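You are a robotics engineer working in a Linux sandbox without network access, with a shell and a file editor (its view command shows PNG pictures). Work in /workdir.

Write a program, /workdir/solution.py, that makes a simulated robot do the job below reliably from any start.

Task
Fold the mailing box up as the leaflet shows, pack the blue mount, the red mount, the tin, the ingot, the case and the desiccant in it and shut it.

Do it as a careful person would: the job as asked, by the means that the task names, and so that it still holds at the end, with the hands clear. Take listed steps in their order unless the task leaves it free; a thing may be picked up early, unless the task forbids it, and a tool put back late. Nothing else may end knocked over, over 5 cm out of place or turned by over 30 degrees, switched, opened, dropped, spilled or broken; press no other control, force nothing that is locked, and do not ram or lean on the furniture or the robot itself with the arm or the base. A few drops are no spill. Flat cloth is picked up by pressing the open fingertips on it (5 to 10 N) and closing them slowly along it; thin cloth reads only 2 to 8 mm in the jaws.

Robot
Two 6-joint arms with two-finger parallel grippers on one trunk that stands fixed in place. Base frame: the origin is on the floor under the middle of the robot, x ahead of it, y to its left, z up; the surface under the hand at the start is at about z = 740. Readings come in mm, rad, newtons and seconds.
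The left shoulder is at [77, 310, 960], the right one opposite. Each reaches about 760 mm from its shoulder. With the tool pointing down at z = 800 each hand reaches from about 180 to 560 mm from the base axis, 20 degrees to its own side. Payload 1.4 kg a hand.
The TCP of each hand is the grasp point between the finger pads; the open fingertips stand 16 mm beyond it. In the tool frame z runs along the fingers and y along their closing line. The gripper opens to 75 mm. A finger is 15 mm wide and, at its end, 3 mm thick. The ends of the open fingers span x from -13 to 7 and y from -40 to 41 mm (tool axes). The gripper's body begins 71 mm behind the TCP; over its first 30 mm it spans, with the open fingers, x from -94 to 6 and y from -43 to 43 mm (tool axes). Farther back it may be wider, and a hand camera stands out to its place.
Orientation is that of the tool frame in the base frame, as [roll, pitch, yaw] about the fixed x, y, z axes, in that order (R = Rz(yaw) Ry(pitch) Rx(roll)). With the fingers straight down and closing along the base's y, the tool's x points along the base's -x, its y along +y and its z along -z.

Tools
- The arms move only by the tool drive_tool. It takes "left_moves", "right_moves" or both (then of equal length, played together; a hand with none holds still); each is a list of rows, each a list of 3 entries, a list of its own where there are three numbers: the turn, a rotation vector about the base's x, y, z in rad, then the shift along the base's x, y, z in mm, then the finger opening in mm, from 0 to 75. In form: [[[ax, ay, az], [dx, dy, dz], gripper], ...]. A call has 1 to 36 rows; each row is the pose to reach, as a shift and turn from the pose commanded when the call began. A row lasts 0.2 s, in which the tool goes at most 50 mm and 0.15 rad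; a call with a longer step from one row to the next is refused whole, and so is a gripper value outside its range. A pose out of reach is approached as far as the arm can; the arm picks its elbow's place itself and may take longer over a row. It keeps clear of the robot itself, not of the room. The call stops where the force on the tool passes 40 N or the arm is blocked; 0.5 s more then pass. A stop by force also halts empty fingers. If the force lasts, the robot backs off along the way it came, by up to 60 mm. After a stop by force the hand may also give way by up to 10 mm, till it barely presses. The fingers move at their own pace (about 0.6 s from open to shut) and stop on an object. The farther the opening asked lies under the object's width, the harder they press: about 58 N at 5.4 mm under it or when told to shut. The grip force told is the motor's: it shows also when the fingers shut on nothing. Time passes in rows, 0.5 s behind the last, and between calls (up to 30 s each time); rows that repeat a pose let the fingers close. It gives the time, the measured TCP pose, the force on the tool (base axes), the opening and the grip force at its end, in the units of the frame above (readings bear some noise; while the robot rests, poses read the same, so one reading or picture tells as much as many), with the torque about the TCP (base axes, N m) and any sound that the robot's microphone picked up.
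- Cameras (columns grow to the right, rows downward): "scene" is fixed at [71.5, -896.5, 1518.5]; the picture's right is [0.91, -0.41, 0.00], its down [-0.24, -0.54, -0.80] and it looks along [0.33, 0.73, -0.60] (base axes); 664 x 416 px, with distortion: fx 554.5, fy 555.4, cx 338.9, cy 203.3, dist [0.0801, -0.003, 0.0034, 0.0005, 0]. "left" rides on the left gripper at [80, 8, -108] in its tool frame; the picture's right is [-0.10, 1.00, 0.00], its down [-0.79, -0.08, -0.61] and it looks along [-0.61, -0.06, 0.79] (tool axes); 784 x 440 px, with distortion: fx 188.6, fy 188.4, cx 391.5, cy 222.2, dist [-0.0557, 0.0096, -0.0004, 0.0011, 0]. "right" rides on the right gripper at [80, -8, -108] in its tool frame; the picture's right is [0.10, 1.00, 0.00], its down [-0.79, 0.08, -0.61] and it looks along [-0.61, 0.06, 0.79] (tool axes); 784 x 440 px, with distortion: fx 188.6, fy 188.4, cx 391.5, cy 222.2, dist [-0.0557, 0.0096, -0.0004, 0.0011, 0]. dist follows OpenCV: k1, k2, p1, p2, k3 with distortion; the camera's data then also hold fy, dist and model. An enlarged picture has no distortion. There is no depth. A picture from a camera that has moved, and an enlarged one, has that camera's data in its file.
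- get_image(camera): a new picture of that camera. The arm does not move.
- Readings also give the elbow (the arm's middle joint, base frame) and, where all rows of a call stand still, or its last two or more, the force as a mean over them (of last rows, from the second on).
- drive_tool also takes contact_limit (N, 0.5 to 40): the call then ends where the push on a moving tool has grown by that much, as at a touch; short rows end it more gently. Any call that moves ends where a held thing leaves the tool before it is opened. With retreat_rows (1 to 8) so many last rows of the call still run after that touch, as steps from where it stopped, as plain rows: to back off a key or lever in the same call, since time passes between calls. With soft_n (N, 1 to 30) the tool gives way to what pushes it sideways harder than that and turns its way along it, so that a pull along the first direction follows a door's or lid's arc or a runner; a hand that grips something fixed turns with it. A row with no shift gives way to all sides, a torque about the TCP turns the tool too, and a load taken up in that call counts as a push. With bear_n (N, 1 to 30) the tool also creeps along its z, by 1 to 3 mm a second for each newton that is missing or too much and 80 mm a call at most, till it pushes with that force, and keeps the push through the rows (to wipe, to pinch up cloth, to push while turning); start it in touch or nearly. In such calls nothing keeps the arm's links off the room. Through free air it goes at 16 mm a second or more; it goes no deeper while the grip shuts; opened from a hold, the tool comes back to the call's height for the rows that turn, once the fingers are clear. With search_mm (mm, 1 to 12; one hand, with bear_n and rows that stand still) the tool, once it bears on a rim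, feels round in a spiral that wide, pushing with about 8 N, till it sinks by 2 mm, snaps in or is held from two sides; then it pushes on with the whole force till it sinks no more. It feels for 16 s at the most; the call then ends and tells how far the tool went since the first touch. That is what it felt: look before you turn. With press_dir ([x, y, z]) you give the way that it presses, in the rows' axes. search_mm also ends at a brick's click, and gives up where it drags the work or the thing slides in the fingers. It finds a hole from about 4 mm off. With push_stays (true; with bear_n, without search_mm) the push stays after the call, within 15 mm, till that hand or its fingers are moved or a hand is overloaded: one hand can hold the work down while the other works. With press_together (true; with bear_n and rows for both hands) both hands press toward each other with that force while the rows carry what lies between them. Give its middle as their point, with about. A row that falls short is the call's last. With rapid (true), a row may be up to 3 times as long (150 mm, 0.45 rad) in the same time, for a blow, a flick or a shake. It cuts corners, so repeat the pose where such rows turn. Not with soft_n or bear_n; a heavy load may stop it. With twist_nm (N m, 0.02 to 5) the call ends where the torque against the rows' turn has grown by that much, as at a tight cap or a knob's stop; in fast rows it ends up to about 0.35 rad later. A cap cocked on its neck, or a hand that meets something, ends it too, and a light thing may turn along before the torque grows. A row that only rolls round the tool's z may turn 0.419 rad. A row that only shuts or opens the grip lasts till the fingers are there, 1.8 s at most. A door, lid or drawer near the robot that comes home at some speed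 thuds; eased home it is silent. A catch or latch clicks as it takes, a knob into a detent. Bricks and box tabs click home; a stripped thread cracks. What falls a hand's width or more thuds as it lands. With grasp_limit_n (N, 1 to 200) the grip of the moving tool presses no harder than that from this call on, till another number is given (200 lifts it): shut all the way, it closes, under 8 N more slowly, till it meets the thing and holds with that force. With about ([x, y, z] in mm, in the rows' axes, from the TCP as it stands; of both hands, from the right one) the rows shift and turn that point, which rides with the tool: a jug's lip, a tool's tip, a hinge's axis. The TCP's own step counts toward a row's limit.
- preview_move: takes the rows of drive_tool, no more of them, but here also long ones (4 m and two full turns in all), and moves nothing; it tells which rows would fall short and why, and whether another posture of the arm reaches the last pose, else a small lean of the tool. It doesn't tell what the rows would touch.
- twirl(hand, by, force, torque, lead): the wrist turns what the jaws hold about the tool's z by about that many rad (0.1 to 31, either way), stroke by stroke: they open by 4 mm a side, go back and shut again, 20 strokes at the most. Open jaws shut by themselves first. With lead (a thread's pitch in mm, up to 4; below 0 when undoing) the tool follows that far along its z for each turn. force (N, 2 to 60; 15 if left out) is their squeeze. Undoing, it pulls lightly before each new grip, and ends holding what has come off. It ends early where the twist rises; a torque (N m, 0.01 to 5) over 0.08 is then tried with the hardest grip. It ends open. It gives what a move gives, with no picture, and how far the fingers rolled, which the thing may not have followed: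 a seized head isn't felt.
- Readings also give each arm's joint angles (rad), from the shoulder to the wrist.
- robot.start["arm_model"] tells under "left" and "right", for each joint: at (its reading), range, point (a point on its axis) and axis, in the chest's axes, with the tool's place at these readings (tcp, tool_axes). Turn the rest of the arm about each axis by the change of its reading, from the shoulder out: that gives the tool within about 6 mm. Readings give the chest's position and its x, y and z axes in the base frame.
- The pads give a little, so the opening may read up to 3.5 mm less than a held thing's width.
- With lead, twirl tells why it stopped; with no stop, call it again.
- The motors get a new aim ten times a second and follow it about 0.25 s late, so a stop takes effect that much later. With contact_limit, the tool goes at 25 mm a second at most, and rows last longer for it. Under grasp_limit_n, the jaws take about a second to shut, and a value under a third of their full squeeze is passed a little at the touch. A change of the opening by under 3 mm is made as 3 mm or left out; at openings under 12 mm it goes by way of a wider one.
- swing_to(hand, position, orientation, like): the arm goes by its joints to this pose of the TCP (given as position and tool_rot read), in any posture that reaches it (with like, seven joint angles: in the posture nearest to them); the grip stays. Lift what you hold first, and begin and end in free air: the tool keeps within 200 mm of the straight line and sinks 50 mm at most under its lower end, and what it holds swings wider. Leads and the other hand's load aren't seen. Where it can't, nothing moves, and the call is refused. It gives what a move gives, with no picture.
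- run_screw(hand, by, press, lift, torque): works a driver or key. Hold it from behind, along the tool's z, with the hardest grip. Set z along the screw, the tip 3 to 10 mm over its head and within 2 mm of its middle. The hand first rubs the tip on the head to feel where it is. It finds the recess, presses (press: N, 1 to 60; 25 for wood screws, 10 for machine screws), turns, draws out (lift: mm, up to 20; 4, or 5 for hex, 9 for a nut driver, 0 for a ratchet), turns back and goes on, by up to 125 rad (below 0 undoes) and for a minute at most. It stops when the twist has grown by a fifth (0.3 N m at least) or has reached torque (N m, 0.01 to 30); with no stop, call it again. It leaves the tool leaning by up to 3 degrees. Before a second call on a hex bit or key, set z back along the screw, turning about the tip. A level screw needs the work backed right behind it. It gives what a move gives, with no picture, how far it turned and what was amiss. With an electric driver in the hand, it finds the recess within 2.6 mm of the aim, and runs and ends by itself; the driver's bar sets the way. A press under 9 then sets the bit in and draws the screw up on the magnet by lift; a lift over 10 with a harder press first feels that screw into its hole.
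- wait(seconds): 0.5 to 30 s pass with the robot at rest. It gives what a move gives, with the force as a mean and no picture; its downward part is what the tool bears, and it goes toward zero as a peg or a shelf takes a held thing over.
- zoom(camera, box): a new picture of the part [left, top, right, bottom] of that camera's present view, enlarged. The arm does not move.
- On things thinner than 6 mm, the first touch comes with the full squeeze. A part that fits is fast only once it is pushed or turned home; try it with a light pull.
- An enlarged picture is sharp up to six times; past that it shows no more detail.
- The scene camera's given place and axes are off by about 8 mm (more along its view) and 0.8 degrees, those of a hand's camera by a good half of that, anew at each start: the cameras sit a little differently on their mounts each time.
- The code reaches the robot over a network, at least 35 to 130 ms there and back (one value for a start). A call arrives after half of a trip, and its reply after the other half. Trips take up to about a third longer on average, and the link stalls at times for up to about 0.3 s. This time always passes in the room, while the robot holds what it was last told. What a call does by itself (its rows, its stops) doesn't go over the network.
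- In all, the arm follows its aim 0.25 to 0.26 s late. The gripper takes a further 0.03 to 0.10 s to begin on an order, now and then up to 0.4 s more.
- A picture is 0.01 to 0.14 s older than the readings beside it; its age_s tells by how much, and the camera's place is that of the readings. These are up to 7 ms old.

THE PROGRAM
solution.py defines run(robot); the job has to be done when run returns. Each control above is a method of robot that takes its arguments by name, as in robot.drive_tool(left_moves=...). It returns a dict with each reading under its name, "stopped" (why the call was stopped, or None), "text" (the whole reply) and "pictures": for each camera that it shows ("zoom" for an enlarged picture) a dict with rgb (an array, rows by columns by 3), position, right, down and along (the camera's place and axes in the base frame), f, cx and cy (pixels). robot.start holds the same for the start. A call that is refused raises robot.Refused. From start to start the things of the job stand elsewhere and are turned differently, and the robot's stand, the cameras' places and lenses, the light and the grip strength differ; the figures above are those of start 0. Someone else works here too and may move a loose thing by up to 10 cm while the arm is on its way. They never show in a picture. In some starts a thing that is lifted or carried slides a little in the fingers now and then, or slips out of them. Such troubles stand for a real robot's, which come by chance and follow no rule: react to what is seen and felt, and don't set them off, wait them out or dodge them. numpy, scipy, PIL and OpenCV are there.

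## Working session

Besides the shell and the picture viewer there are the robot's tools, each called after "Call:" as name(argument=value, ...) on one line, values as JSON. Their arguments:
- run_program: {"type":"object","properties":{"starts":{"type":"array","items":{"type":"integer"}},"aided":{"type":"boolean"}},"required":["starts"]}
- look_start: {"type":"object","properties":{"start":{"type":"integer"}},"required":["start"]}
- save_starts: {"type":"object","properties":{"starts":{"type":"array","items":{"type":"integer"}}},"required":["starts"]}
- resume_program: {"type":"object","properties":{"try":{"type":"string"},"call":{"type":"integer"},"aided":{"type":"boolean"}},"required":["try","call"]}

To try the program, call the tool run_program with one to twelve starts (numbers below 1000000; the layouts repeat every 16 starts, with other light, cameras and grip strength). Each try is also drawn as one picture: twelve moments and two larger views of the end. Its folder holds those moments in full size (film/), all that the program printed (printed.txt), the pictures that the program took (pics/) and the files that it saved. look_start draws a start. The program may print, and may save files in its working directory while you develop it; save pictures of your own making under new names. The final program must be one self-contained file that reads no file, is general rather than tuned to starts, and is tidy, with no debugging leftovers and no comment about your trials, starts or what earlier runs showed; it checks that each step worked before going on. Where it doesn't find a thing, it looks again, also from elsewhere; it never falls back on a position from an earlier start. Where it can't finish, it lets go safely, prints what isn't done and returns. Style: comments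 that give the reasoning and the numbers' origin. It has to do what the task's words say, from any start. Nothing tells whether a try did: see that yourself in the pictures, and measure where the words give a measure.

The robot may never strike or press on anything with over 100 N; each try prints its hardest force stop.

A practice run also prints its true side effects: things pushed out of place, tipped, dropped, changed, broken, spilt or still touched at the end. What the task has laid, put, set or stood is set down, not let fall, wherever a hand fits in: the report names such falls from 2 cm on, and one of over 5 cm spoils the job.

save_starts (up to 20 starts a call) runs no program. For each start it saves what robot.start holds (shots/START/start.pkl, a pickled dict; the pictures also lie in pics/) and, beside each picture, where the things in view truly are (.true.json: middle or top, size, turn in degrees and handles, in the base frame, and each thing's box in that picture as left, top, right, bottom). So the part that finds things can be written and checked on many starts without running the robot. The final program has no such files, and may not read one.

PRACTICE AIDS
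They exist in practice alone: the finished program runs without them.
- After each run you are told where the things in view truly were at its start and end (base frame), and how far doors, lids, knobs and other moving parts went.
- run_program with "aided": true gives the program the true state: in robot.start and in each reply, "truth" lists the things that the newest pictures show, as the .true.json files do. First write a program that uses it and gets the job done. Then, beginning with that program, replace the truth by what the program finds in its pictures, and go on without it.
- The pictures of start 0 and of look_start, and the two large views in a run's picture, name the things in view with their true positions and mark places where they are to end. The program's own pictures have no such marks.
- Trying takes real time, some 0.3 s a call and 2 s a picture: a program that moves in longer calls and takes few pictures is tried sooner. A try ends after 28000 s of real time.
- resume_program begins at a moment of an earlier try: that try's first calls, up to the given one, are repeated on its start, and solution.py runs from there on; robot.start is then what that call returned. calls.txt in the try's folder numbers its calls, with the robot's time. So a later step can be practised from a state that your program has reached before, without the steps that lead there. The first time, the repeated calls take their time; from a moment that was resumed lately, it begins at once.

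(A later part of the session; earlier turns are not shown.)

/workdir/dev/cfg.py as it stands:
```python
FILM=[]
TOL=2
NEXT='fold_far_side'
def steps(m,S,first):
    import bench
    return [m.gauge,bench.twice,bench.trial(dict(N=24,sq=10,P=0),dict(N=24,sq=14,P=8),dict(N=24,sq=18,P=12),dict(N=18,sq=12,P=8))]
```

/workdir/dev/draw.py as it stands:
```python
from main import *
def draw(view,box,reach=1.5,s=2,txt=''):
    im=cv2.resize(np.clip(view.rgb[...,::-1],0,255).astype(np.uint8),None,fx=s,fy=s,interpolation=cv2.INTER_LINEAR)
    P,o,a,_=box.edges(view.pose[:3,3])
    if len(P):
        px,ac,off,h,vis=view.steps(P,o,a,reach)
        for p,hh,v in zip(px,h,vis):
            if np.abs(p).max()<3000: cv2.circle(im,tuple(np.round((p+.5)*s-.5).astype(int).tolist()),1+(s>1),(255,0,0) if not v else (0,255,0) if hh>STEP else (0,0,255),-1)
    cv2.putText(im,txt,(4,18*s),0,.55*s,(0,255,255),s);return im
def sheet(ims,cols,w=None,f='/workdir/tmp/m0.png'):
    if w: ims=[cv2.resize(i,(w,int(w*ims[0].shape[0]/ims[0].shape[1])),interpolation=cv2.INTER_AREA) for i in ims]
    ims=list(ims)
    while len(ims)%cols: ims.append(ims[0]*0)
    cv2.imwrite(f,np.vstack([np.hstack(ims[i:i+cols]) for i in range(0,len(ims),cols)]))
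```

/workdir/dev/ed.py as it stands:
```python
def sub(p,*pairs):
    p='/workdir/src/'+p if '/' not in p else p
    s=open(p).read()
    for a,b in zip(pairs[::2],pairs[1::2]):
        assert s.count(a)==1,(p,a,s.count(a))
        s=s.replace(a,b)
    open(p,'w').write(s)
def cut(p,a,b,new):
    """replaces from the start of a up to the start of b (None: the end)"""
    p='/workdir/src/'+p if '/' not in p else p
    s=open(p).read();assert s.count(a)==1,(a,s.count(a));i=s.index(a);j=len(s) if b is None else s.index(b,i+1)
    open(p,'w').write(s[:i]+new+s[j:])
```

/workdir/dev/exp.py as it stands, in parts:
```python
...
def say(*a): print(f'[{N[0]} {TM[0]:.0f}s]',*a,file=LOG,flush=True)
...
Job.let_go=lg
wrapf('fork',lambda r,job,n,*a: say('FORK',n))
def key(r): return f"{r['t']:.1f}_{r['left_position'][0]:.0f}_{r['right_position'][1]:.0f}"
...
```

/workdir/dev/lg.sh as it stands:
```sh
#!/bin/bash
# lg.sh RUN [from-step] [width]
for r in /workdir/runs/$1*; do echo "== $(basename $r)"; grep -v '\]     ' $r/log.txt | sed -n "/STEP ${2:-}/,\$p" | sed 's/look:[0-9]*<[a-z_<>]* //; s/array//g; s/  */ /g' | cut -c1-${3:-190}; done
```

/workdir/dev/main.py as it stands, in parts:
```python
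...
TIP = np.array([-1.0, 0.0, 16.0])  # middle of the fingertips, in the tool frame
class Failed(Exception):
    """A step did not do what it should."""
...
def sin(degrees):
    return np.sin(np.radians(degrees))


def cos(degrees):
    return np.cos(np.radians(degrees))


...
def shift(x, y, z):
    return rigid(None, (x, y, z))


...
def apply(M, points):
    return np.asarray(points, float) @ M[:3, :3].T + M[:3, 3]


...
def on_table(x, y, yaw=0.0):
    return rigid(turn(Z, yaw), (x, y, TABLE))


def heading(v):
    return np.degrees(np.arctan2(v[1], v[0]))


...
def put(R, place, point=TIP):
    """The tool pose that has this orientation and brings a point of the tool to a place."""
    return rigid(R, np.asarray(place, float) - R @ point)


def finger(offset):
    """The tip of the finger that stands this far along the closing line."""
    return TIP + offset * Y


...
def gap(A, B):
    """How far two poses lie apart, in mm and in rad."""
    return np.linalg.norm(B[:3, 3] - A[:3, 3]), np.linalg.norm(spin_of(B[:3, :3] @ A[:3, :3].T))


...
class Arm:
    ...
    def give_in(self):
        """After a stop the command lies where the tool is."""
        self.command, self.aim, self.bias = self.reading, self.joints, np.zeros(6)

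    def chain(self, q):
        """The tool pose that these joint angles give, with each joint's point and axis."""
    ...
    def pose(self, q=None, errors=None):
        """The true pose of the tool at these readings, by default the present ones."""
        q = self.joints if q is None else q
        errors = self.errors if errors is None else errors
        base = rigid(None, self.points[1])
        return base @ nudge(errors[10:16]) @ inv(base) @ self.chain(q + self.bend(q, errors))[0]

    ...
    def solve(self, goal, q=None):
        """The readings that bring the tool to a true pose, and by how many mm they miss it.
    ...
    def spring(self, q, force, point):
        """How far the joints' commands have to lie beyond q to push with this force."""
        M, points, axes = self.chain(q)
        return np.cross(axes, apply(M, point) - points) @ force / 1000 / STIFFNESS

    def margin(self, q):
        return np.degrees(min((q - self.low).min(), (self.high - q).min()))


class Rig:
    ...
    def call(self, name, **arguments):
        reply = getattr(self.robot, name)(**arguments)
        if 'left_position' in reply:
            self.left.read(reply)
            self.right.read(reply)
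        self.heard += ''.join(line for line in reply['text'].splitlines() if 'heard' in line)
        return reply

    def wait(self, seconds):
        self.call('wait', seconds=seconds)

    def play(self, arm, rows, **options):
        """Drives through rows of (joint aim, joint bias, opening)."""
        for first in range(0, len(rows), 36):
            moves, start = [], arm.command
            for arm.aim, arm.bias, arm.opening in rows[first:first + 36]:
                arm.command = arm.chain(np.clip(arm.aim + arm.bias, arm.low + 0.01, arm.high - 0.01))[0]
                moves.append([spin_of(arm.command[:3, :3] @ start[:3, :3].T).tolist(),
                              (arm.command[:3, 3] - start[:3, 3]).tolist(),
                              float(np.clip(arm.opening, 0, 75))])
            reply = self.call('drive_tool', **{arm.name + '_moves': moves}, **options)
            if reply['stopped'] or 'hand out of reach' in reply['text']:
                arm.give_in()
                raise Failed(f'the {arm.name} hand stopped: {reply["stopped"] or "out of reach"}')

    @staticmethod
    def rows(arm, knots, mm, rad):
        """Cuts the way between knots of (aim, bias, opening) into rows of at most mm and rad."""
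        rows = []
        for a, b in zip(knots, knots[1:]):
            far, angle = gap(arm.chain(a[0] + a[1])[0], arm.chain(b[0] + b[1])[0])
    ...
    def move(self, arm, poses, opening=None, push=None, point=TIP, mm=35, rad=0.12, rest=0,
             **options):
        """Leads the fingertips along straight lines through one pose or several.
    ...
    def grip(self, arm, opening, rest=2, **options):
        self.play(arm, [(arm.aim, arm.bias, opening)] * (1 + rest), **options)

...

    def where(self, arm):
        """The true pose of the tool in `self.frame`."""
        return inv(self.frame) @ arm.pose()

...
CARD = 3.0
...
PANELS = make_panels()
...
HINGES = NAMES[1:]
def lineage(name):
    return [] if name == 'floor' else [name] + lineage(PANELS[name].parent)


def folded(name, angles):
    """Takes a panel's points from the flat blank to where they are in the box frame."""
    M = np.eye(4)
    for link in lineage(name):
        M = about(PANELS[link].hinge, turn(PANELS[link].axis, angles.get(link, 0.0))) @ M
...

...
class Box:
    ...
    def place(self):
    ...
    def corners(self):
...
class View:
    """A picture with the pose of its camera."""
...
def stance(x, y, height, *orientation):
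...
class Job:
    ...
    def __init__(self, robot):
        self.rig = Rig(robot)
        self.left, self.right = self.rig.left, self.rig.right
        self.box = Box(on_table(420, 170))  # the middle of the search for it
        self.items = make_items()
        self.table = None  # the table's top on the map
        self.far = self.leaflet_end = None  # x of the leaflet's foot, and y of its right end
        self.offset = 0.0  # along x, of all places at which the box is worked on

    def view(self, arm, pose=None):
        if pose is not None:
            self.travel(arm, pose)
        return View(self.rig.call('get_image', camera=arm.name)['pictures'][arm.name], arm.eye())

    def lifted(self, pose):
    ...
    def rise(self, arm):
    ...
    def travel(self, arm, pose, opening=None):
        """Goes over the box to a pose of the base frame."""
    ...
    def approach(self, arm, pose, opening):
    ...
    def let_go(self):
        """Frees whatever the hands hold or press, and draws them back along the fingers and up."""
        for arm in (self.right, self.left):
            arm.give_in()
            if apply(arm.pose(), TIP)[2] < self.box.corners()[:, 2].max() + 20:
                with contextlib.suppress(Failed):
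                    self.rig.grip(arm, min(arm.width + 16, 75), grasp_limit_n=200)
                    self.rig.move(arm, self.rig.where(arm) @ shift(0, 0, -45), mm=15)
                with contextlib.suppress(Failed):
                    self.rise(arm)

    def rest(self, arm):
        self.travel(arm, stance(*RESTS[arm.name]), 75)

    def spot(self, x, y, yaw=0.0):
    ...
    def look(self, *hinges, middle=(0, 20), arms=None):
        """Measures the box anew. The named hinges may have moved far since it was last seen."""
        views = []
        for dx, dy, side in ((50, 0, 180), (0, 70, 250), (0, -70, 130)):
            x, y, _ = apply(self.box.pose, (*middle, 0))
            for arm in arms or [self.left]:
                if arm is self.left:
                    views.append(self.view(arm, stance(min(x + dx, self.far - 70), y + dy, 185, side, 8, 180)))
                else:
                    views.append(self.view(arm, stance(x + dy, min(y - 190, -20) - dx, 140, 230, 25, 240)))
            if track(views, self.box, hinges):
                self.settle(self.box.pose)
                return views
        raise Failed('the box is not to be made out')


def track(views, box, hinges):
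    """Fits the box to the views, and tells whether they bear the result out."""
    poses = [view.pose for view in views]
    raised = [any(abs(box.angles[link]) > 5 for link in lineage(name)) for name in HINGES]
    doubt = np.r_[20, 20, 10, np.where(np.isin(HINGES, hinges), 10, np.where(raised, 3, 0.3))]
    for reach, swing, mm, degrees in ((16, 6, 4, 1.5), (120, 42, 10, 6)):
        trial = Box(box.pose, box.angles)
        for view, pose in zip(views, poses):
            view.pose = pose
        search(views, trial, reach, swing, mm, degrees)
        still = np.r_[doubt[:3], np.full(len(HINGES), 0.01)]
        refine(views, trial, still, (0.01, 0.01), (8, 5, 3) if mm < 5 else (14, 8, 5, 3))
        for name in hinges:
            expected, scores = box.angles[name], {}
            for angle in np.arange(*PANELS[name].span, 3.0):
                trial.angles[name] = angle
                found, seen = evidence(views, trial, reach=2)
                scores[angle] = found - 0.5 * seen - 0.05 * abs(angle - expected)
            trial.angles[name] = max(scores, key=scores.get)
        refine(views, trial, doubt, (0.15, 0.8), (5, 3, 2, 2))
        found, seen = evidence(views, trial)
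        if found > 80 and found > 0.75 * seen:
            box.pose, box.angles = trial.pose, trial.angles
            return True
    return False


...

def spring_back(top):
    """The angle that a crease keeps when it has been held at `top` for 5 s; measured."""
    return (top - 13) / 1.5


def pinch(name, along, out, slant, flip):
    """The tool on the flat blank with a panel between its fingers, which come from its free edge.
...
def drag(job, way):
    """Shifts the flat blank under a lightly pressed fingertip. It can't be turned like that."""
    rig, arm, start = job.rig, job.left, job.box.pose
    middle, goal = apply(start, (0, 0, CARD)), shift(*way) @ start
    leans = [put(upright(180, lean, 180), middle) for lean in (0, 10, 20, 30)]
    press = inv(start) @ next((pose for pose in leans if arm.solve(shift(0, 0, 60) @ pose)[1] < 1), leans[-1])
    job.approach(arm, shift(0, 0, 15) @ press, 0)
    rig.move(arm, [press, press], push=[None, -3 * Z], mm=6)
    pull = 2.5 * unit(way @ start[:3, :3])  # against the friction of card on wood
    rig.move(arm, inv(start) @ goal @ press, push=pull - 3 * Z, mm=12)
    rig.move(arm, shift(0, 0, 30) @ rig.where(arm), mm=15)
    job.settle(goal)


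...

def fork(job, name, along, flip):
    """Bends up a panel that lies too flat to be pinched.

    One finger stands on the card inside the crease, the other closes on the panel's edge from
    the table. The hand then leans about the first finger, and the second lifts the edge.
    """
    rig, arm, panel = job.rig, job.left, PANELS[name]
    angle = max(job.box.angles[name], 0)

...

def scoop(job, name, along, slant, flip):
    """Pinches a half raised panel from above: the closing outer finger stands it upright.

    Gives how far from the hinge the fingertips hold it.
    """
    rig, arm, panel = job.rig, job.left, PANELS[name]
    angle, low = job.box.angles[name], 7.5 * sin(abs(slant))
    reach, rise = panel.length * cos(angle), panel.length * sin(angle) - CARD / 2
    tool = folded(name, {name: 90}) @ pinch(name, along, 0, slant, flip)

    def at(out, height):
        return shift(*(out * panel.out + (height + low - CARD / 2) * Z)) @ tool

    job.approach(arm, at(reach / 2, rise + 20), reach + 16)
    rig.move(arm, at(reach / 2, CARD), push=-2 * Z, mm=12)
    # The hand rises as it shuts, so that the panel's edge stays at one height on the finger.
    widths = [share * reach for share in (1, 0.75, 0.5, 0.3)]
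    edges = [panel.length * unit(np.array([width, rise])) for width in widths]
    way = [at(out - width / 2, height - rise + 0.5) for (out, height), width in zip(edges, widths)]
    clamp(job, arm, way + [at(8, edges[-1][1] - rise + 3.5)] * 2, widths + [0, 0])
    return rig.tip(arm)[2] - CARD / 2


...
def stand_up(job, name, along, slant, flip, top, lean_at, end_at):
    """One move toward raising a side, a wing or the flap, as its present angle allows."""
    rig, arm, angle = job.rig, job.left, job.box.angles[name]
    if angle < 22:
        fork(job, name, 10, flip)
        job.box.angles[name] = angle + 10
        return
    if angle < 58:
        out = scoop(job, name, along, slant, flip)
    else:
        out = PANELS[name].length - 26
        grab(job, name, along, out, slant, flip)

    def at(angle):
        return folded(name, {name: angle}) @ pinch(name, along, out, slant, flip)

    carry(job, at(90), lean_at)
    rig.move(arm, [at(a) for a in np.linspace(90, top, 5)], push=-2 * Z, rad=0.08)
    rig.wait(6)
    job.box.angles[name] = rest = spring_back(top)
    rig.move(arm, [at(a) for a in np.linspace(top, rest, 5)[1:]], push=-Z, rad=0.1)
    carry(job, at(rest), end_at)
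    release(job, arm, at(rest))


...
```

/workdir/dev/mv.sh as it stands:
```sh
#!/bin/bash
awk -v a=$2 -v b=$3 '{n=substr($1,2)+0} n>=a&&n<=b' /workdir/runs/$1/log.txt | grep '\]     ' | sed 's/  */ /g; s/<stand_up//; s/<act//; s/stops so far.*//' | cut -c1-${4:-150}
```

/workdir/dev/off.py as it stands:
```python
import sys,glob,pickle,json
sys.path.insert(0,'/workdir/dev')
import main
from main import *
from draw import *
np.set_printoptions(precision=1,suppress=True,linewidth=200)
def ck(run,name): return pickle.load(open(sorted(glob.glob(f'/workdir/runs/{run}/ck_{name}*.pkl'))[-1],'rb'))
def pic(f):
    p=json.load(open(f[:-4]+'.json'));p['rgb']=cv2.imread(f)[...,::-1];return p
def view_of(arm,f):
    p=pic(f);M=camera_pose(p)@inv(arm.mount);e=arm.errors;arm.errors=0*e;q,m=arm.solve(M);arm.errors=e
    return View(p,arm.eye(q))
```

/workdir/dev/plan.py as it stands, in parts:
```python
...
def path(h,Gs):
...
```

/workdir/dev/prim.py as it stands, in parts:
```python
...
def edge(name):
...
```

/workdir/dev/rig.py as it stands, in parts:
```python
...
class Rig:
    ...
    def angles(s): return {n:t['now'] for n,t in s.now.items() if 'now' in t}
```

```bash
cd /workdir && cat dev/ed.py dev/build.py && python3 - <<'E'
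import sys;sys.path.insert(0,'dev')
from ed import *
sub('src/a_core.py','''        reply = getattr(self.robot, name)(**arguments)
''','''        try:
            reply = getattr(self.robot, name)(**arguments)
        except self.robot.Refused as refusal:
            raise Failed(f'{name} was refused: {refusal}') from None
''','''    def where(self, arm):''','''    def recover(self, arm):
        """Rows count from the last command, which is not known after a stop: this sets it anew."""
        if arm.stopped:
            self.call('swing_to', hand=arm.name, position=arm.command[:3, 3].tolist(),
                      orientation=Rotation.from_matrix(arm.command[:3, :3]).as_euler('xyz').tolist(),
                      like=np.insert(arm.aim, 2, 0).tolist())
            arm.stopped = False

    def where(self, arm):''','''        self.command, self.aim, self.bias = self.reading, self.joints, np.zeros(6)
''','''        self.command, self.aim, self.bias = self.reading, self.joints, np.zeros(6)
        self.stopped = True
''')
sub('src/e_job.py','''            arm.give_in()
            if apply(arm.pose(), TIP)[2] < self.box.corners()[:, 2].max() + 20:
                with contextlib.suppress(Failed):
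                    self.rig.grip(arm, min(arm.width + 16, 75), grasp_limit_n=200)
                    self.rig.move(arm, self.rig.where(arm) @ shift(0, 0, -45), mm=15)
                with contextlib.suppress(Failed):
                    self.rise(arm)
''','''            if apply(arm.pose(), TIP)[2] < self.box.corners()[:, 2].max() + 20:
                with contextlib.suppress(Failed):
                    self.rig.move(arm, self.rig.where(arm), mm=15)
                    self.rig.grip(arm, min(arm.width + 16, 75), grasp_limit_n=200)
                    self.rig.move(arm, self.rig.where(arm) @ shift(0, 0, -45), mm=15)
                with contextlib.suppress(Failed):
                    self.rise(arm)
            with contextlib.suppress(Failed):
                self.rig.recover(arm)
''','''            x, y, _ = apply(self.box.pose, (*middle, 0))
''','''            x, y, _ = apply(self.box.pose, (*middle, 0))
            if any(name in ('near side', 'near wing') for name in hinges):  # seen from above, they hardly move
                views.append(self.view(self.left, stance(min(x + 50, self.far - 90), y + dy, 110, 80, 10, 150)))
''','''    raised = [any(abs(box.angles[link]) > 5 for link in lineage(name)) for name in HINGES]
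''','''    raised = [abs(box.angles[name]) > 5 or box.angles.get(PANELS[name].parent, 0) > 60 for name in HINGES]
''','''            self.travel(arm, pose)
        return View(''','''            self.travel(arm, pose)
            self.rig.wait(0.5)
        return View(''')
cut('src/g_fold.py','def fork(','def scoop(','''def fork(job, name, flip):
    """Bends up a panel that lies too flat to be pinched.

    One finger stands on the card inside the crease, the other closes on the panel's edge from
    the table. The hand then leans about the first finger, and the second lifts the edge.
    """
    rig, arm, panel = job.rig, job.left, PANELS[name]
    angle = max(job.box.angles[name], 0)
    down, inward, squeeze, top = FORKS[angle > 6]
    first, along = next(job.changes)

    def tool(lean, opening, height=0):
        R = (folded(name, {name: 90 + lean}) @ pinch(name, 0, 0, 0, flip))[:3, :3]
        return put(R, pivot + height * Z, inner(opening))

    def inner(opening):
        return finger(np.sign(flip) * opening / 2)

    pivot = panel.hinge + along * panel.along + (panel.length * cos(angle) + 4 - 75) * panel.out + CARD / 2 * Z
    force = -down * Z - inward * panel.out
    job.approach(arm, tool(first, 75, 15 + panel.length * sin(angle)), 75)
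    rig.move(arm, [tool(first, 75)] * 2, push=[-2 * Z, -2 * Z], point=inner(75), mm=8)
    rig.move(arm, shift(*-2 * panel.out) @ tool(first, 75), push=force, point=inner(75), mm=10, rad=0.04)
    rig.grip(arm, panel.length * cos(angle) - 6, 0, grasp_limit_n=squeeze)
    width = arm.width
    rig.move(arm, tool(top, width), push=force, point=inner(width), rad=0.08)
    rig.wait(3)
    if arm.width > arm.opening + 3:  # else the edge has slipped off
        job.box.angles[name] = max(angle, spring_back(angle + 1.3 * top))
    job.w = (width, arm.width, arm.opening, first, along)
    rig.move(arm, tool(top, arm.width), push=-8 * Z, point=inner(arm.width))
    rig.move(arm, tool(top / 2, 75, 3), 75, grasp_limit_n=200)
    rig.move(arm, tool(top / 2, 75, 50))


''')
sub('src/g_fold.py','''    if angle < 22:
        fork(job, name, 10, flip)
        job.box.angles[name] = angle + 10
        return
''','''    if angle < 27:
        fork(job, name, flip)
        return
''','''def spring_back(top):''','''FORKS = [(22, 7, 14, 22), (20, 3, 11, 32)]


def spring_back(top):''','''push=[None, -3 * Z], mm=6)''','''push=[None, -6 * Z], mm=6)''','''push=pull - 3 * Z''','''push=pull - 6 * Z''')
sub('src/e_job.py','''        self.offset = 0.0 ''','''        self.changes = itertools.cycle([(-4.5, 10), (-3.5, 0), (-5.5, 18)])
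        self.offset = 0.0 ''')
E
python3 dev/build.py && python3 - <<'E'
import sys;sys.path.insert(0,'/workdir/dev')
from main import *
for name,flip in (('far side',-1),('near side',1),('far wing',1),('near wing',-1),('flap',1),('flap',-1)):
    R=(folded(name,{name:90})@pinch(name,0,0,0,flip))[:3,:3]
    print(name,flip,-np.sign(R[:,1]@PANELS[name].out),heading(R[:,0]))
E
```

```text
def sub(p,*pairs):
    p='/workdir/src/'+p if '/' not in p else p
    s=open(p).read()
    for a,b in zip(pairs[::2],pairs[1::2]):
        assert s.count(a)==1,(p,a,s.count(a))
        s=s.replace(a,b)
    open(p,'w').write(s)
def cut(p,a,b,new):
    """replaces from the start of a up to the start of b (None: the end)"""
    p='/workdir/src/'+p if '/' not in p else p
    s=open(p).read();assert s.count(a)==1,(a,s.count(a));i=s.index(a);j=len(s) if b is None else s.index(b,i+1)
    open(p,'w').write(s[:i]+new+s[j:])
import glob
src='\n\n'.join(open(f).read() for f in sorted(glob.glob('/workdir/src/*.py')))
open('/workdir/dev/main.py','w').write(src)
far side -1 -1.0 90.0
near side 1 1.0 90.0
far wing 1 1.0 -90.0
near wing -1 -1.0 -90.0
flap 1 1.0 0.0
flap -1 -1.0 180.0
```

```bash
cd /workdir && python3 - <<'E'
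import sys;sys.path.insert(0,'dev')
from ed import *
sub('src/g_fold.py','np.sign(flip) * opening','flip * opening','''    first, along = next(job.changes)
''','''    job.forks += 1
    first, along = ((-4.5, 10), (-3.5, 0), (-5.5, 18))[job.forks % 3]
''')
sub('src/e_job.py','''        self.changes = itertools.cycle([(-4.5, 10), (-3.5, 0), (-5.5, 18)])
''','''        self.forks = 0  # counts them, so that no two in a row are alike
''')
sub('dev/exp.py',"say('FORK',n))","say('FORK',n,job.w,round(job.box.angles[n])))")
open('dev/bench.py','w').write('''from main import *
import main
def goto(job,x,y=187):
    for _ in range(5):
        d=np.array([x,y,0])-job.box.place*(1,1,0)
        if np.linalg.norm(d)<22: break
        drag(job,d*1.15);job.look()
def bench(job):
    for name,flip,x,y in (('far wing',1,355,187),('far side',-1,365,187),('near wing',-1,425,187),('near side',1,425,187)):
        for k in range(5):
            if job.box.angles[name]>27: break
            if k==0 or abs(job.box.place[0]-x)>30: goto(job,x,y)
            try: main.fork(job,name,flip)
            except Failed: job.let_go()
            job.look(name,middle=(0,20 if 'side' in name else 150))
''')
open('dev/cfg.py','w').write('''FILM=[]
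TOL=2
NEXT='fold_far_side'
def steps(m,S,first):
    import bench
    return [m.gauge,bench.bench]
''')
E
python3 dev/build.py; cat solution.py
```

```text
import sys, traceback
sys.path.insert(0,'/workdir/dev')
def run(robot):
    import exp
    exp.run(robot)
```

Call:
run_program(starts=[4,9,21])

```text
start 4: the program ran to its end; ended at 147 s after 97 calls; force stops 0; side effects: none; picture: runs/067_start4/film.png
truly, at the start (base frame, mm): mailing box middle [419.0, 184.0, 741.0], turned -2.0 degrees; blue mount middle [461.0, -146.0, 749.0], turned 166.0 degrees; mailing box inside top [419.0, 186.0, 743.0], turned -2.0 degrees; red mount middle [288.0, -197.0, 749.0], turned -21.0 degrees; tin middle [325.0, -74.0, 750.0], turned -45.0 degrees; ingot middle [354.0, -286.0, 748.0], turned 109.0 degrees; case middle [405.0, -58.0, 749.0], turned 0.0 degrees; desiccant middle [558.0, -107.0, 751.0], turned -88.0 degrees; mailing box left front ear middle [295.0, 76.0, 741.0], turned to -0.0 degrees (shut 90.0, open 0.0); mailing box front wall middle [415.0, 74.0, 741.0], turned to -0.0 degrees (shut 90.0, open 0.0); mailing box left side middle [299.0, 189.0, 741.0], turned to 0.0 degrees (shut 90.0, open 0.0); mailing box wall top middle [415.0, 46.0, 741.0], turned to -0.0 degrees (shut 90.0, open 0.0); mailing box inner wall middle [414.0, 20.0, 741.0], turned to 0.0 degrees (shut 90.0, open 0.0); mailing box left back ear middle [303.0, 299.0, 741.0], turned to 0.0 degrees (shut 90.0, open 0.0); mailing box right front ear middle [536.0, 68.0, 741.0], turned to -0.0 degrees (shut 90.0, open 0.0); mailing box back wall middle [423.0, 295.0, 741.0], turned to -0.0 degrees (shut 90.0, open 0.0)
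truly, at the end (base frame, mm): mailing box middle [371.0, 191.0, 742.0], turned -4.0 degrees; blue mount middle [461.0, -146.0, 749.0], turned 166.0 degrees; mailing box inside top [371.0, 193.0, 743.0], turned -4.0 degrees; red mount middle [288.0, -197.0, 749.0], turned -21.0 degrees; tin middle [325.0, -74.0, 750.0], turned -45.0 degrees; ingot middle [354.0, -286.0, 748.0], turned 109.0 degrees; case middle [405.0, -58.0, 749.0], turned 0.0 degrees; desiccant middle [558.0, -107.0, 751.0], turned -88.0 degrees; mailing box back wall middle [378.0, 302.0, 742.0], turned to -0.2 degrees (shut 90.0, open 0.0); mailing box right lid wing middle [495.0, 403.0, 746.0], turned to 15.2 degrees (shut 90.0, open 0.0); mailing box right back ear middle [498.0, 293.0, 742.0], turned to 0.1 degrees (shut 90.0, open 0.0); mailing box lid middle [385.0, 407.0, 741.0], turned to 0.1 degrees (shut 90.0, open 0.0); mailing box right side middle [491.0, 183.0, 742.0], turned to 0.1 degrees (shut 90.0, open 0.0); mailing box lid flap middle [392.0, 508.0, 742.0], turned to 0.2 degrees (shut 90.0, open 0.0); mailing box left lid wing middle [275.0, 417.0, 742.0], turned to 0.4 degrees (shut 90.0, open 0.0); mailing box left back ear middle [258.0, 309.0, 742.0], turned to 0.1 degrees (shut 90.0, open 0.0)
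truly, parts that move: mailing box left front ear turns from 90 (shut) to 0 (open) degrees: -0 at the start, -0 to -0 on the way, 0 at the end; mailing box front wall turns from 90 (shut) to 0 (open) degrees: -0 at the start, -0 to -0 on the way, 0 at the end; mailing box left side turns from 90 (shut) to 0 (open) degrees: 0 at the start, 0 to 0.1 on the way, 0.1 at the end; mailing box wall top turns from 90 (shut) to 0 (open) degrees: -0 at the start, -0 to -0 on the way, 0 at the end; mailing box inner wall turns from 90 (shut) to 0 (open) degrees: 0 at the start, 0 to 0 on the way, -0 at the end; mailing box left back ear turns from 90 (shut) to 0 (open) degrees: 0 at the start, 0 to 0.1 on the way, 0.1 at the end; mailing box right front ear turns from 90 (shut) to 0 (open) degrees: -0 at the start, -0 to -0 on the way, 0 at the end; mailing box back wall turns from 90 (shut) to 0 (open) degrees: -0 at the start, -0.4 to -0 on the way, -0.2 at the end

start 9: the program ran to its end; ended at 155 s after 107 calls; force stops 0; side effects: none; picture: runs/067_start9/film.png
truly, at the start (base frame, mm): mailing box middle [374.0, 107.0, 741.0], turned 7.0 degrees; blue mount middle [214.0, -107.0, 749.0], turned -132.0 degrees; mailing box inside top [374.0, 108.0, 743.0], turned 7.0 degrees; red mount middle [280.0, -233.0, 749.0], turned -51.0 degrees; tin middle [244.0, -393.0, 750.0], turned -86.0 degrees; ingot middle [357.0, -252.0, 748.0], turned -137.0 degrees; case middle [380.0, -375.0, 749.0], turned 18.0 degrees; desiccant middle [428.0, -287.0, 751.0], turned 56.0 degrees; mailing box left front ear middle [269.0, -20.0, 741.0], turned to -0.0 degrees (shut 90.0, open 0.0); mailing box inner wall middle [395.0, -57.0, 741.0], turned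 to 0.0 degrees (shut 90.0, open 0.0); mailing box wall top middle [391.0, -30.0, 741.0], turned to -0.0 degrees (shut 90.0, open 0.0); mailing box front wall middle [388.0, -3.0, 741.0], turned to -0.0 degrees (shut 90.0, open 0.0); mailing box left side middle [255.0, 92.0, 741.0], turned to 0.0 degrees (shut 90.0, open 0.0); mailing box right front ear middle [508.0, 10.0, 741.0], turned to -0.0 degrees (shut 90.0, open 0.0); mailing box left back ear middle [241.0, 201.0, 741.0], turned to 0.0 degrees (shut 90.0, open 0.0); mailing box back wall middle [360.0, 217.0, 741.0], turned to -0.0 degrees (shut 90.0, open 0.0)
truly, at the end (base frame, mm): mailing box middle [348.0, 175.0, 742.0], turned 7.0 degrees; blue mount middle [214.0, -107.0, 749.0], turned -132.0 degrees; mailing box inside top [347.0, 177.0, 743.0], turned 7.0 degrees; red mount middle [280.0, -233.0, 749.0], turned -51.0 degrees; tin middle [244.0, -393.0, 750.0], turned -86.0 degrees; ingot middle [357.0, -252.0, 748.0], turned -137.0 degrees; case middle [380.0, -375.0, 749.0], turned 18.0 degrees; desiccant middle [428.0, -287.0, 751.0], turned 56.0 degrees; mailing box back wall middle [334.0, 285.0, 742.0], turned to -0.0 degrees (shut 90.0, open 0.0); mailing box right back ear middle [453.0, 300.0, 742.0], turned to 0.2 degrees (shut 90.0, open 0.0); mailing box right lid wing middle [429.0, 407.0, 746.0], turned to 15.1 degrees (shut 90.0, open 0.0); mailing box lid middle [321.0, 390.0, 741.0], turned to 0.0 degrees (shut 90.0, open 0.0); mailing box right side middle [467.0, 190.0, 742.0], turned to 0.1 degrees (shut 90.0, open 0.0); mailing box left back ear middle [214.0, 270.0, 742.0], turned to 0.2 degrees (shut 90.0, open 0.0); mailing box left lid wing middle [211.0, 379.0, 742.0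], turned to 0.1 degrees (shut 90.0, open 0.0); mailing box lid flap middle [308.0, 490.0, 742.0], turned to 0.1 degrees (shut 90.0, open 0.0)
truly, parts that move: mailing box left front ear turns from 90 (shut) to 0 (open) degrees: -0 at the start, -0 to 0.2 on the way, 0.1 at the end; mailing box inner wall turns from 90 (shut) to 0 (open) degrees: 0 at the start, 0 to 0 on the way, 0 at the end; mailing box wall top turns from 90 (shut) to 0 (open) degrees: -0 at the start, -0 to -0 on the way, -0 at the end; mailing box front wall turns from 90 (shut) to 0 (open) degrees: -0 at the start, -0 to -0 on the way, 0 at the end; mailing box left side turns from 90 (shut) to 0 (open) degrees: 0 at the start, 0 to 0.1 on the way, 0.1 at the end; mailing box right front ear turns from 90 (shut) to 0 (open) degrees: -0 at the start, -0 to 0.1 on the way, 0.1 at the end; mailing box left back ear turns from 90 (shut) to 0 (open) degrees: 0 at the start, 0 to 0.2 on the way, 0.2 at the end; mailing box back wall turns from 90 (shut) to 0 (open) degrees: -0 at the start, -0.1 to -0 on the way, -0 at the end

start 21: the program ran to its end; ended at 139 s after 99 calls; force stops 0; side effects: none; picture: runs/067_start21/film.png
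truly, at the start (base frame, mm): mailing box middle [380.0, 240.0, 741.0], turned 16.0 degrees; blue mount middle [249.0, -110.0, 749.0], turned -25.0 degrees; mailing box inside top [380.0, 241.0, 743.0], turned 16.0 degrees; red mount middle [432.0, -36.0, 749.0], turned -152.0 degrees; tin middle [564.0, -172.0, 750.0], turned -179.0 degrees; ingot middle [459.0, -114.0, 748.0], turned -18.0 degrees; case middle [341.0, -162.0, 749.0], turned 111.0 degrees; desiccant middle [568.0, 26.0, 751.0], turned 45.0 degrees; mailing box left front ear middle [296.0, 98.0, 741.0], turned to -0.0 degrees (shut 90.0, open 0.0); mailing box front wall middle [411.0, 133.0, 741.0], turned to -0.0 degrees (shut 90.0, open 0.0); mailing box wall top middle [419.0, 107.0, 741.0], turned to -0.0 degrees (shut 90.0, open 0.0); mailing box left side middle [264.0, 206.0, 741.0], turned to 0.0 degrees (shut 90.0, open 0.0); mailing box inner wall middle [426.0, 81.0, 741.0], turned to 0.0 degrees (shut 90.0, open 0.0); mailing box left back ear middle [234.0, 312.0, 741.0], turned to 0.0 degrees (shut 90.0, open 0.0); mailing box right front ear middle [527.0, 165.0, 741.0], turned to -0.0 degrees (shut 90.0, open 0.0); mailing box back wall middle [349.0, 346.0, 741.0], turned to -0.0 degrees (shut 90.0, open 0.0)
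truly, at the end (base frame, mm): mailing box middle [359.0, 205.0, 742.0], turned 14.0 degrees; blue mount middle [249.0, -110.0, 749.0], turned -25.0 degrees; mailing box inside top [358.0, 207.0, 743.0], turned 14.0 degrees; red mount middle [432.0, -36.0, 749.0], turned -152.0 degrees; tin middle [564.0, -172.0, 750.0], turned -179.0 degrees; ingot middle [459.0, -114.0, 748.0], turned -18.0 degrees; case middle [341.0, -162.0, 749.0], turned 111.0 degrees; desiccant middle [568.0, 26.0, 751.0], turned 45.0 degrees; mailing box back wall middle [332.0, 313.0, 742.0], turned to -0.0 degrees (shut 90.0, open 0.0); mailing box right back ear middle [449.0, 342.0, 742.0], turned to 0.1 degrees (shut 90.0, open 0.0); mailing box lid middle [306.0, 415.0, 741.0], turned to 0.0 degrees (shut 90.0, open 0.0); mailing box right lid wing middle [412.0, 445.0, 746.0], turned to 14.7 degrees (shut 90.0, open 0.0); mailing box right side middle [476.0, 235.0, 742.0], turned to 0.1 degrees (shut 90.0, open 0.0); mailing box left back ear middle [215.0, 283.0, 742.0], turned to 0.1 degrees (shut 90.0, open 0.0); mailing box left lid wing middle [198.0, 391.0, 742.0], turned to 0.0 degrees (shut 90.0, open 0.0); mailing box lid flap middle [281.0, 513.0, 742.0], turned to 0.1 degrees (shut 90.0, open 0.0)
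truly, parts that move: mailing box left front ear turns from 90 (shut) to 0 (open) degrees: -0 at the start, -0 to -0 on the way, 0 at the end; mailing box front wall turns from 90 (shut) to 0 (open) degrees: -0 at the start, -0 to -0 on the way, 0 at the end; mailing box wall top turns from 90 (shut) to 0 (open) degrees: -0 at the start, -0 to -0 on the way, 0 at the end; mailing box left side turns from 90 (shut) to 0 (open) degrees: 0 at the start, 0 to 0.1 on the way, 0.1 at the end; mailing box inner wall turns from 90 (shut) to 0 (open) degrees: 0 at the start, 0 to 0 on the way, -0 at the end; mailing box left back ear turns from 90 (shut) to 0 (open) degrees: 0 at the start, 0 to 0.1 on the way, 0.1 at the end; mailing box right front ear turns from 90 (shut) to 0 (open) degrees: -0 at the start, -0 to -0 on the way, 0 at the end; mailing box back wall turns from 90 (shut) to 0 (open) degrees: -0 at the start, -0.1 to -0 on the way, -0 at the end
```

```bash
cd /workdir && dev/lg.sh 067 bench 400
```

```text
== 067_start21
[75 103s] STEP bench cpu 5
[83 112s] LOOK look:893 True [367.1 200. 13.7] moved [17.4 20. -2.5] err [0. 0. 0.] ev [214. 214.] {} 0.0s
[89 129s] LETGO Failed('the left hand stopped: stopped in row 6 (left hand): the arm was blocked (hand on something outside); the commanded pose is now the measured one') ['g:53', 'fork:1347', 'move:318', 'play:280']
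[98 138s] LOOK look:893 True [367.8 200.2 14. ] moved [0.6 0.2 0.2] err [0. 0. 0.] ev [235. 235.] {'far wing': 12} 0.1s
[98 138s] FAILED TypeError('list indices must be integers or slices, not numpy.bool') File "/workdir/dev/exp.py", line 81, in run
 if step: step(job)
 ~~~~^^^^^
 File "/workdir/dev/bench.py", line 13, in bench
 try: main.fork(job,name,flip)
 ~~~~~~~~~^^^^^^^^^^^^^^^
 File "/workdir/dev/exp.py", line 53, in g
 r=f(*a,**k);after(r,*a,**k);return r
 File "/workdir/dev/main.py", line 1329, in fork
 down, inward, squeeze, top = FORKS[angle > 6]
 ~~~~~^^^^^^^^^^^

== 067_start4
[75 107s] STEP bench cpu 5
[83 118s] LOOK look:893 True [373. 181.9 -5. ] moved [27.2 -6.9 -2.6] err [0. 0. 0.] ev [235. 236.] {} 0.0s
[93 142s] FORK far wing (64.4, 35.0, np.float64(34.19999999999999), -3.5, 0) 0
[96 147s] LOOK look:893 True [367.8 182.8 -4.3] moved [-5.2 0.9 0.8] err [0. 0. 0.] ev [203. 203.] {'far wing': 12} 0.1s
[96 147s] FAILED TypeError('list indices must be integers or slices, not numpy.bool') File "/workdir/dev/exp.py", line 81, in run
 if step: step(job)
 ~~~~^^^^^
 File "/workdir/dev/bench.py", line 13, in bench
 try: main.fork(job,name,flip)
 ~~~~~~~~~^^^^^^^^^^^^^^^
 File "/workdir/dev/exp.py", line 53, in g
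 r=f(*a,**k);after(r,*a,**k);return r
 File "/workdir/dev/main.py", line 1329, in fork
 down, inward, squeeze, top = FORKS[angle > 6]
 ~~~~~^^^^^^^^^^^

== 067_start9
[75 107s] STEP bench cpu 6
[83 118s] LOOK look:893 True [364. 166.2 7.8] moved [ 14. -32.3 -0.6] err [0. 0. 0.] ev [216. 216.] {} 0.0s
[91 127s] LOOK look:893 True [360.1 177.1 7.7] moved [ 6.4 -13. -0.1] err [0. 0. 0.] ev [212. 212.] {} 0.0s
[97 144s] LETGO Failed('the left hand stopped: stopped in row 6 (left hand): the arm was blocked (hand on something outside); the commanded pose is now the measured one') ['g:53', 'fork:1347', 'move:318', 'play:280']
[106 155s] LOOK look:893 True [360.3 178.2 7.9] moved [0.2 1.1 0.3] err [0. 0. 0.] ev [219. 219.] {'far wing': 12} 0.1s
[106 155s] FAILED TypeError('list indices must be integers or slices, not numpy.bool') File "/workdir/dev/exp.py", line 81, in run
 if step: step(job)
 ~~~~^^^^^
 File "/workdir/dev/bench.py", line 13, in bench
 try: main.fork(job,name,flip)
 ~~~~~~~~~^^^^^^^^^^^^^^^
 File "/workdir/dev/exp.py", line 53, in g
 r=f(*a,**k);after(r,*a,**k);return r
 File "/workdir/dev/main.py", line 1329, in fork
 down, inward, squeeze, top = FORKS[angle > 6]
 ~~~~~^^^^^^^^^^^
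```

```bash
cd /workdir && dev/mv.sh 067_start4 84 93 200; dev/mv.sh 067_start9 93 104 200; sed -n 88,91p runs/067_start4/calls.txt | cut -c1-600; python3 - <<'E'
import sys;sys.path.insert(0,'/workdir/dev')
from off import *
job=ck('067_start9','bench')[0];arm=job.left
for name,flip,pl in (('far wing',1,(360,177,7.7)),('far wing',1,(373,182,-5)),('far side',-1,(375,184,-5)),('near side',1,(420,183,0))):
  B=on_table(*pl);panel=PANELS[name]
  for lean,N,P in ((-4.5,24,8),(22,22,7),(30,24,0),(30,24,8),(30,18,8),(30,20,3)):
    R=(folded(name,{name:90+lean})@pinch(name,0,0,0,flip))[:3,:3];pt=finger(flip*30)
    M=B@put(R,panel.hinge+10*panel.along+(panel.length-71)*panel.out,pt);q,m=arm.solve(M)
    b=arm.spring(q,B[:3,:3]@(-N*Z-P*panel.out),pt);print(name,pl,lean,N,P,np.degrees(b),np.array(gap(arm.chain(q)[0],arm.chain(q+b)[0]))*[1,57.3],round(arm.margin(q+b)))
E
```

```text
[84 123s] fork:1342 l tip [ 98.3 213.6 34. ] lag [-0.9 -1.4 2.8] o 75.0 F [-11.6, -3.4, 0.7] m 28 
[85 124s] fork:1342 l tip [ 99.9 214.3 19.3] lag [ 0.7 -0.7 3.6] o 75.0 F [0.1, -0.1, 1.4] m 31 
[86 126s] fork:1343 l tip [101.2 214.7 4.5] lag [ 2.1 -0.3 3.8] o 74.9 F [-3.5, -0.8, 4.0] m 33 
[87 128s] fork:1344 l tip [ 95.6 214.6 -1.4] lag [-1.5 -0.4 -2.1] o 74.9 F [4.5, 1.5, 19.7] m 34 
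[88 134s] fork:1345 l tip [ 96.2 214.8 -0.7] lag [-0.9 -0.1 -1.4] o 64.4 F [3.3, 0.2, 19.3] m 34 
[89 136s] fork:1347 l tip [ 86.2 212.4 8.9] lag [-5.3 -2.6 -6.2] o 59.5 F [10.8, 1.7, 20.6] m 55 
[91 140s] fork:1352 l tip [ 82.5 215.5 10.4] lag [4.5 0.5 0.9] o 35.8 F [-2.1, -2.6, 8.6] m 55 
[92 141s] fork:1353 l tip [ 96.2 215.3 14.1] lag [-2.3 0.3 1. ] o 74.8 F [-11.1, -1.6, 2.4] m 53 
[93 142s] fork:1354 l tip [ 96.8 215.3 58. ] lag [-1.7 0.3 -2.2] o 74.8 F [0.8, 0.1, -2.3] m 49 
[93 133s] fork:1342 l tip [ 98.5 213.4 17.4] lag [-0.6 -1.6 1.7] o 75.0 F [-0.8, -0.4, 1.7] m 39 
[94 135s] fork:1343 l tip [100.4 214.5 3.6] lag [ 1.3 -0.5 2.9] o 75.0 F [1.0, 1.4, 3.3] m 41 
[95 136s] fork:1344 l tip [ 96.8 214.4 1.7] lag [-0.3 -0.6 1. ] o 75.0 F [-3.0, -1.6, 21.9] m 42 
[96 142s] fork:1345 l tip [ 97.3 215.3 0.5] lag [ 0.2 0.3 -0.2] o 63.9 F [1.8, 0.0, 20.9] m 43 
[97 144s] fork:1347 l tip [101.1 213.3 17.3] lag [ 9.7 -1.7 2.4] o 54.1 F [-0.9, 0.5, -2.0] m 45 stopped in row 6 (left hand): the arm was blocked (hand on something outside); the commanded pose is no
[98 144s] film {} None None
[100 147s] let_go:864 l tip [ 85.6 214.2 10.5] lag [-5.8 1.1 -2.5] o 32.9 F [1.1, -0.1, 0.2] m 46 
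[101 148s] let_go:865 l tip [ 91. 214.6 13.3] lag [-0.3 1.5 0.3] o 49.0 F [2.0, 0.9, 0.7] m 46 
[102 149s] let_go:866 l tip [ 64.4 213.7 48.8] lag [-10.4 -0.6 -6.6] o 49.0 F [1.8, -0.2, -3.2] m 45 
[104 154s] look:890 l tip [ 50.2 144.1 183.2] lag [ 0.7 0.8 -1.8] o 49.0 F [2.2, 1.0, -1.7] m 23 
88 133.6 s drive_tool
89 135.5 s drive_tool
90 139.1 s wait
91 140.3 s drive_tool
far wing (360, 177, 7.7) -4.5 24 8 [-0.3  6.6  4.4  0.6  7.  -1.3] [81.2 13.6] 41
far wing (360, 177, 7.7) 22 22 7 [-0.3  6.   5.1 13.9  8.6 -3.5] [134.6  26.3] 42
far wing (360, 177, 7.7) 30 24 0 [ 0.   5.4  3.3  9.1  8.3 -2.9] [101.4  19.5] 35
far wing (360, 177, 7.7) 30 24 8 [-0.3  6.6  5.8 19.4  9.9 -4.6] [166.1  33. ] 33
far wing (360, 177, 7.7) 30 18 8 [-0.3  5.2  4.9 17.1  7.9 -3.9] [142.3  28.1] 33
far wing (360, 177, 7.7) 30 20 3 [-0.1  4.9  3.7 11.4  7.5 -3. ] [109.4  21.2] 35
far wing (373, 182, -5) -4.5 24 8 [-0.7  7.6  4.5 -0.2  7.  -1.4] [91.5 13.7] 30
far wing (373, 182, -5) 22 22 7 [-0.6  6.9  5.1 12.2  9.9 -3.6] [137.3  26. ] 58
far wing (373, 182, -5) 30 24 0 [ 0.   6.4  3.7  7.5  9.2 -2.9] [109.1  19.5] 53
far wing (373, 182, -5) 30 24 8 [-0.7  7.5  5.9 17.2 11.8 -4.6] [167.2  32.2] 51
far wing (373, 182, -5) 30 18 8 [-0.7  5.9  4.9 15.3  9.5 -3.9] [141.7  27.3] 52
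far wing (373, 182, -5) 30 20 3 [-0.3  5.7  3.9  9.9  8.6 -3.1] [113.5  21. ] 53
far side (375, 184, -5) -4.5 24 8 [ 0.5  7.6  4.6  0.9 -5.6  1. ] [92.7 14.3] 30
far side (375, 184, -5) 22 22 7 [ 0.4  6.9  5.4 14.4 -7.5  3.3] [147.3  27.9] 48
far side (375, 184, -5) 30 24 0 [ 0.   6.4  3.8  9.6 -7.1  2.6] [117.3  21. ] 48
far side (375, 184, -5) 30 24 8 [ 0.5  7.6  6.2 20.1 -8.8  4.4] [182.1  35. ] 47
far side (375, 184, -5) 30 18 8 [ 0.5  6.   5.3 17.7 -7.   3.7] [155.   29.7] 48
far side (375, 184, -5) 30 20 3 [ 0.2  5.8  4.1 11.9 -6.5  2.8] [123.2  22.7] 48
near side (420, 183, 0) -4.5 24 8 [-0.6  3.5  0.4 -9.3 -2.9 -1.9] [31.1  6.2] 43
near side (420, 183, 0) 22 22 7 [ -0.5   3.3  -0.4 -21.    1.7  -3.9] [90.5 19.1] 46
near side (420, 183, 0) 30 24 0 [  0.    4.7   1.2 -17.4  -0.8  -3.3] [74.4 12.7] 35
near side (420, 183, 0) 30 24 8 [ -0.6   3.6  -0.8 -27.1   2.8  -4.9] [120.3  25.9] 43
near side (420, 183, 0) 30 18 8 [ -0.6   2.4  -1.1 -22.8   3.   -4.1] [104.3  22.8] 41
near side (420, 183, 0) 30 20 3 [ -0.2   3.5   0.3 -18.2   0.7  -3.3] [78.7 15.5] 36
```

```bash
cd /workdir && python3 - <<'E'
import sys;sys.path.insert(0,'dev')
from ed import *
sub('src/g_fold.py','FORKS[angle > 6]','FORKS[int(angle > 6)]','FORKS = [(22, 7, 14, 22), (20, 3, 11, 32)]','FORKS = [(22, 7, 14, 22), (20, 3, 11, 32)]',
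'''    rig.move(arm, tool(top, width), push=force, point=inner(width), rad=0.08)
''','''    rig.move(arm, tool(top, width), push=force + 2 * Z + 0.5 * inward * panel.out, point=inner(width), rad=0.08)
''')
E
python3 dev/build.py
```

```text
(no output)
```

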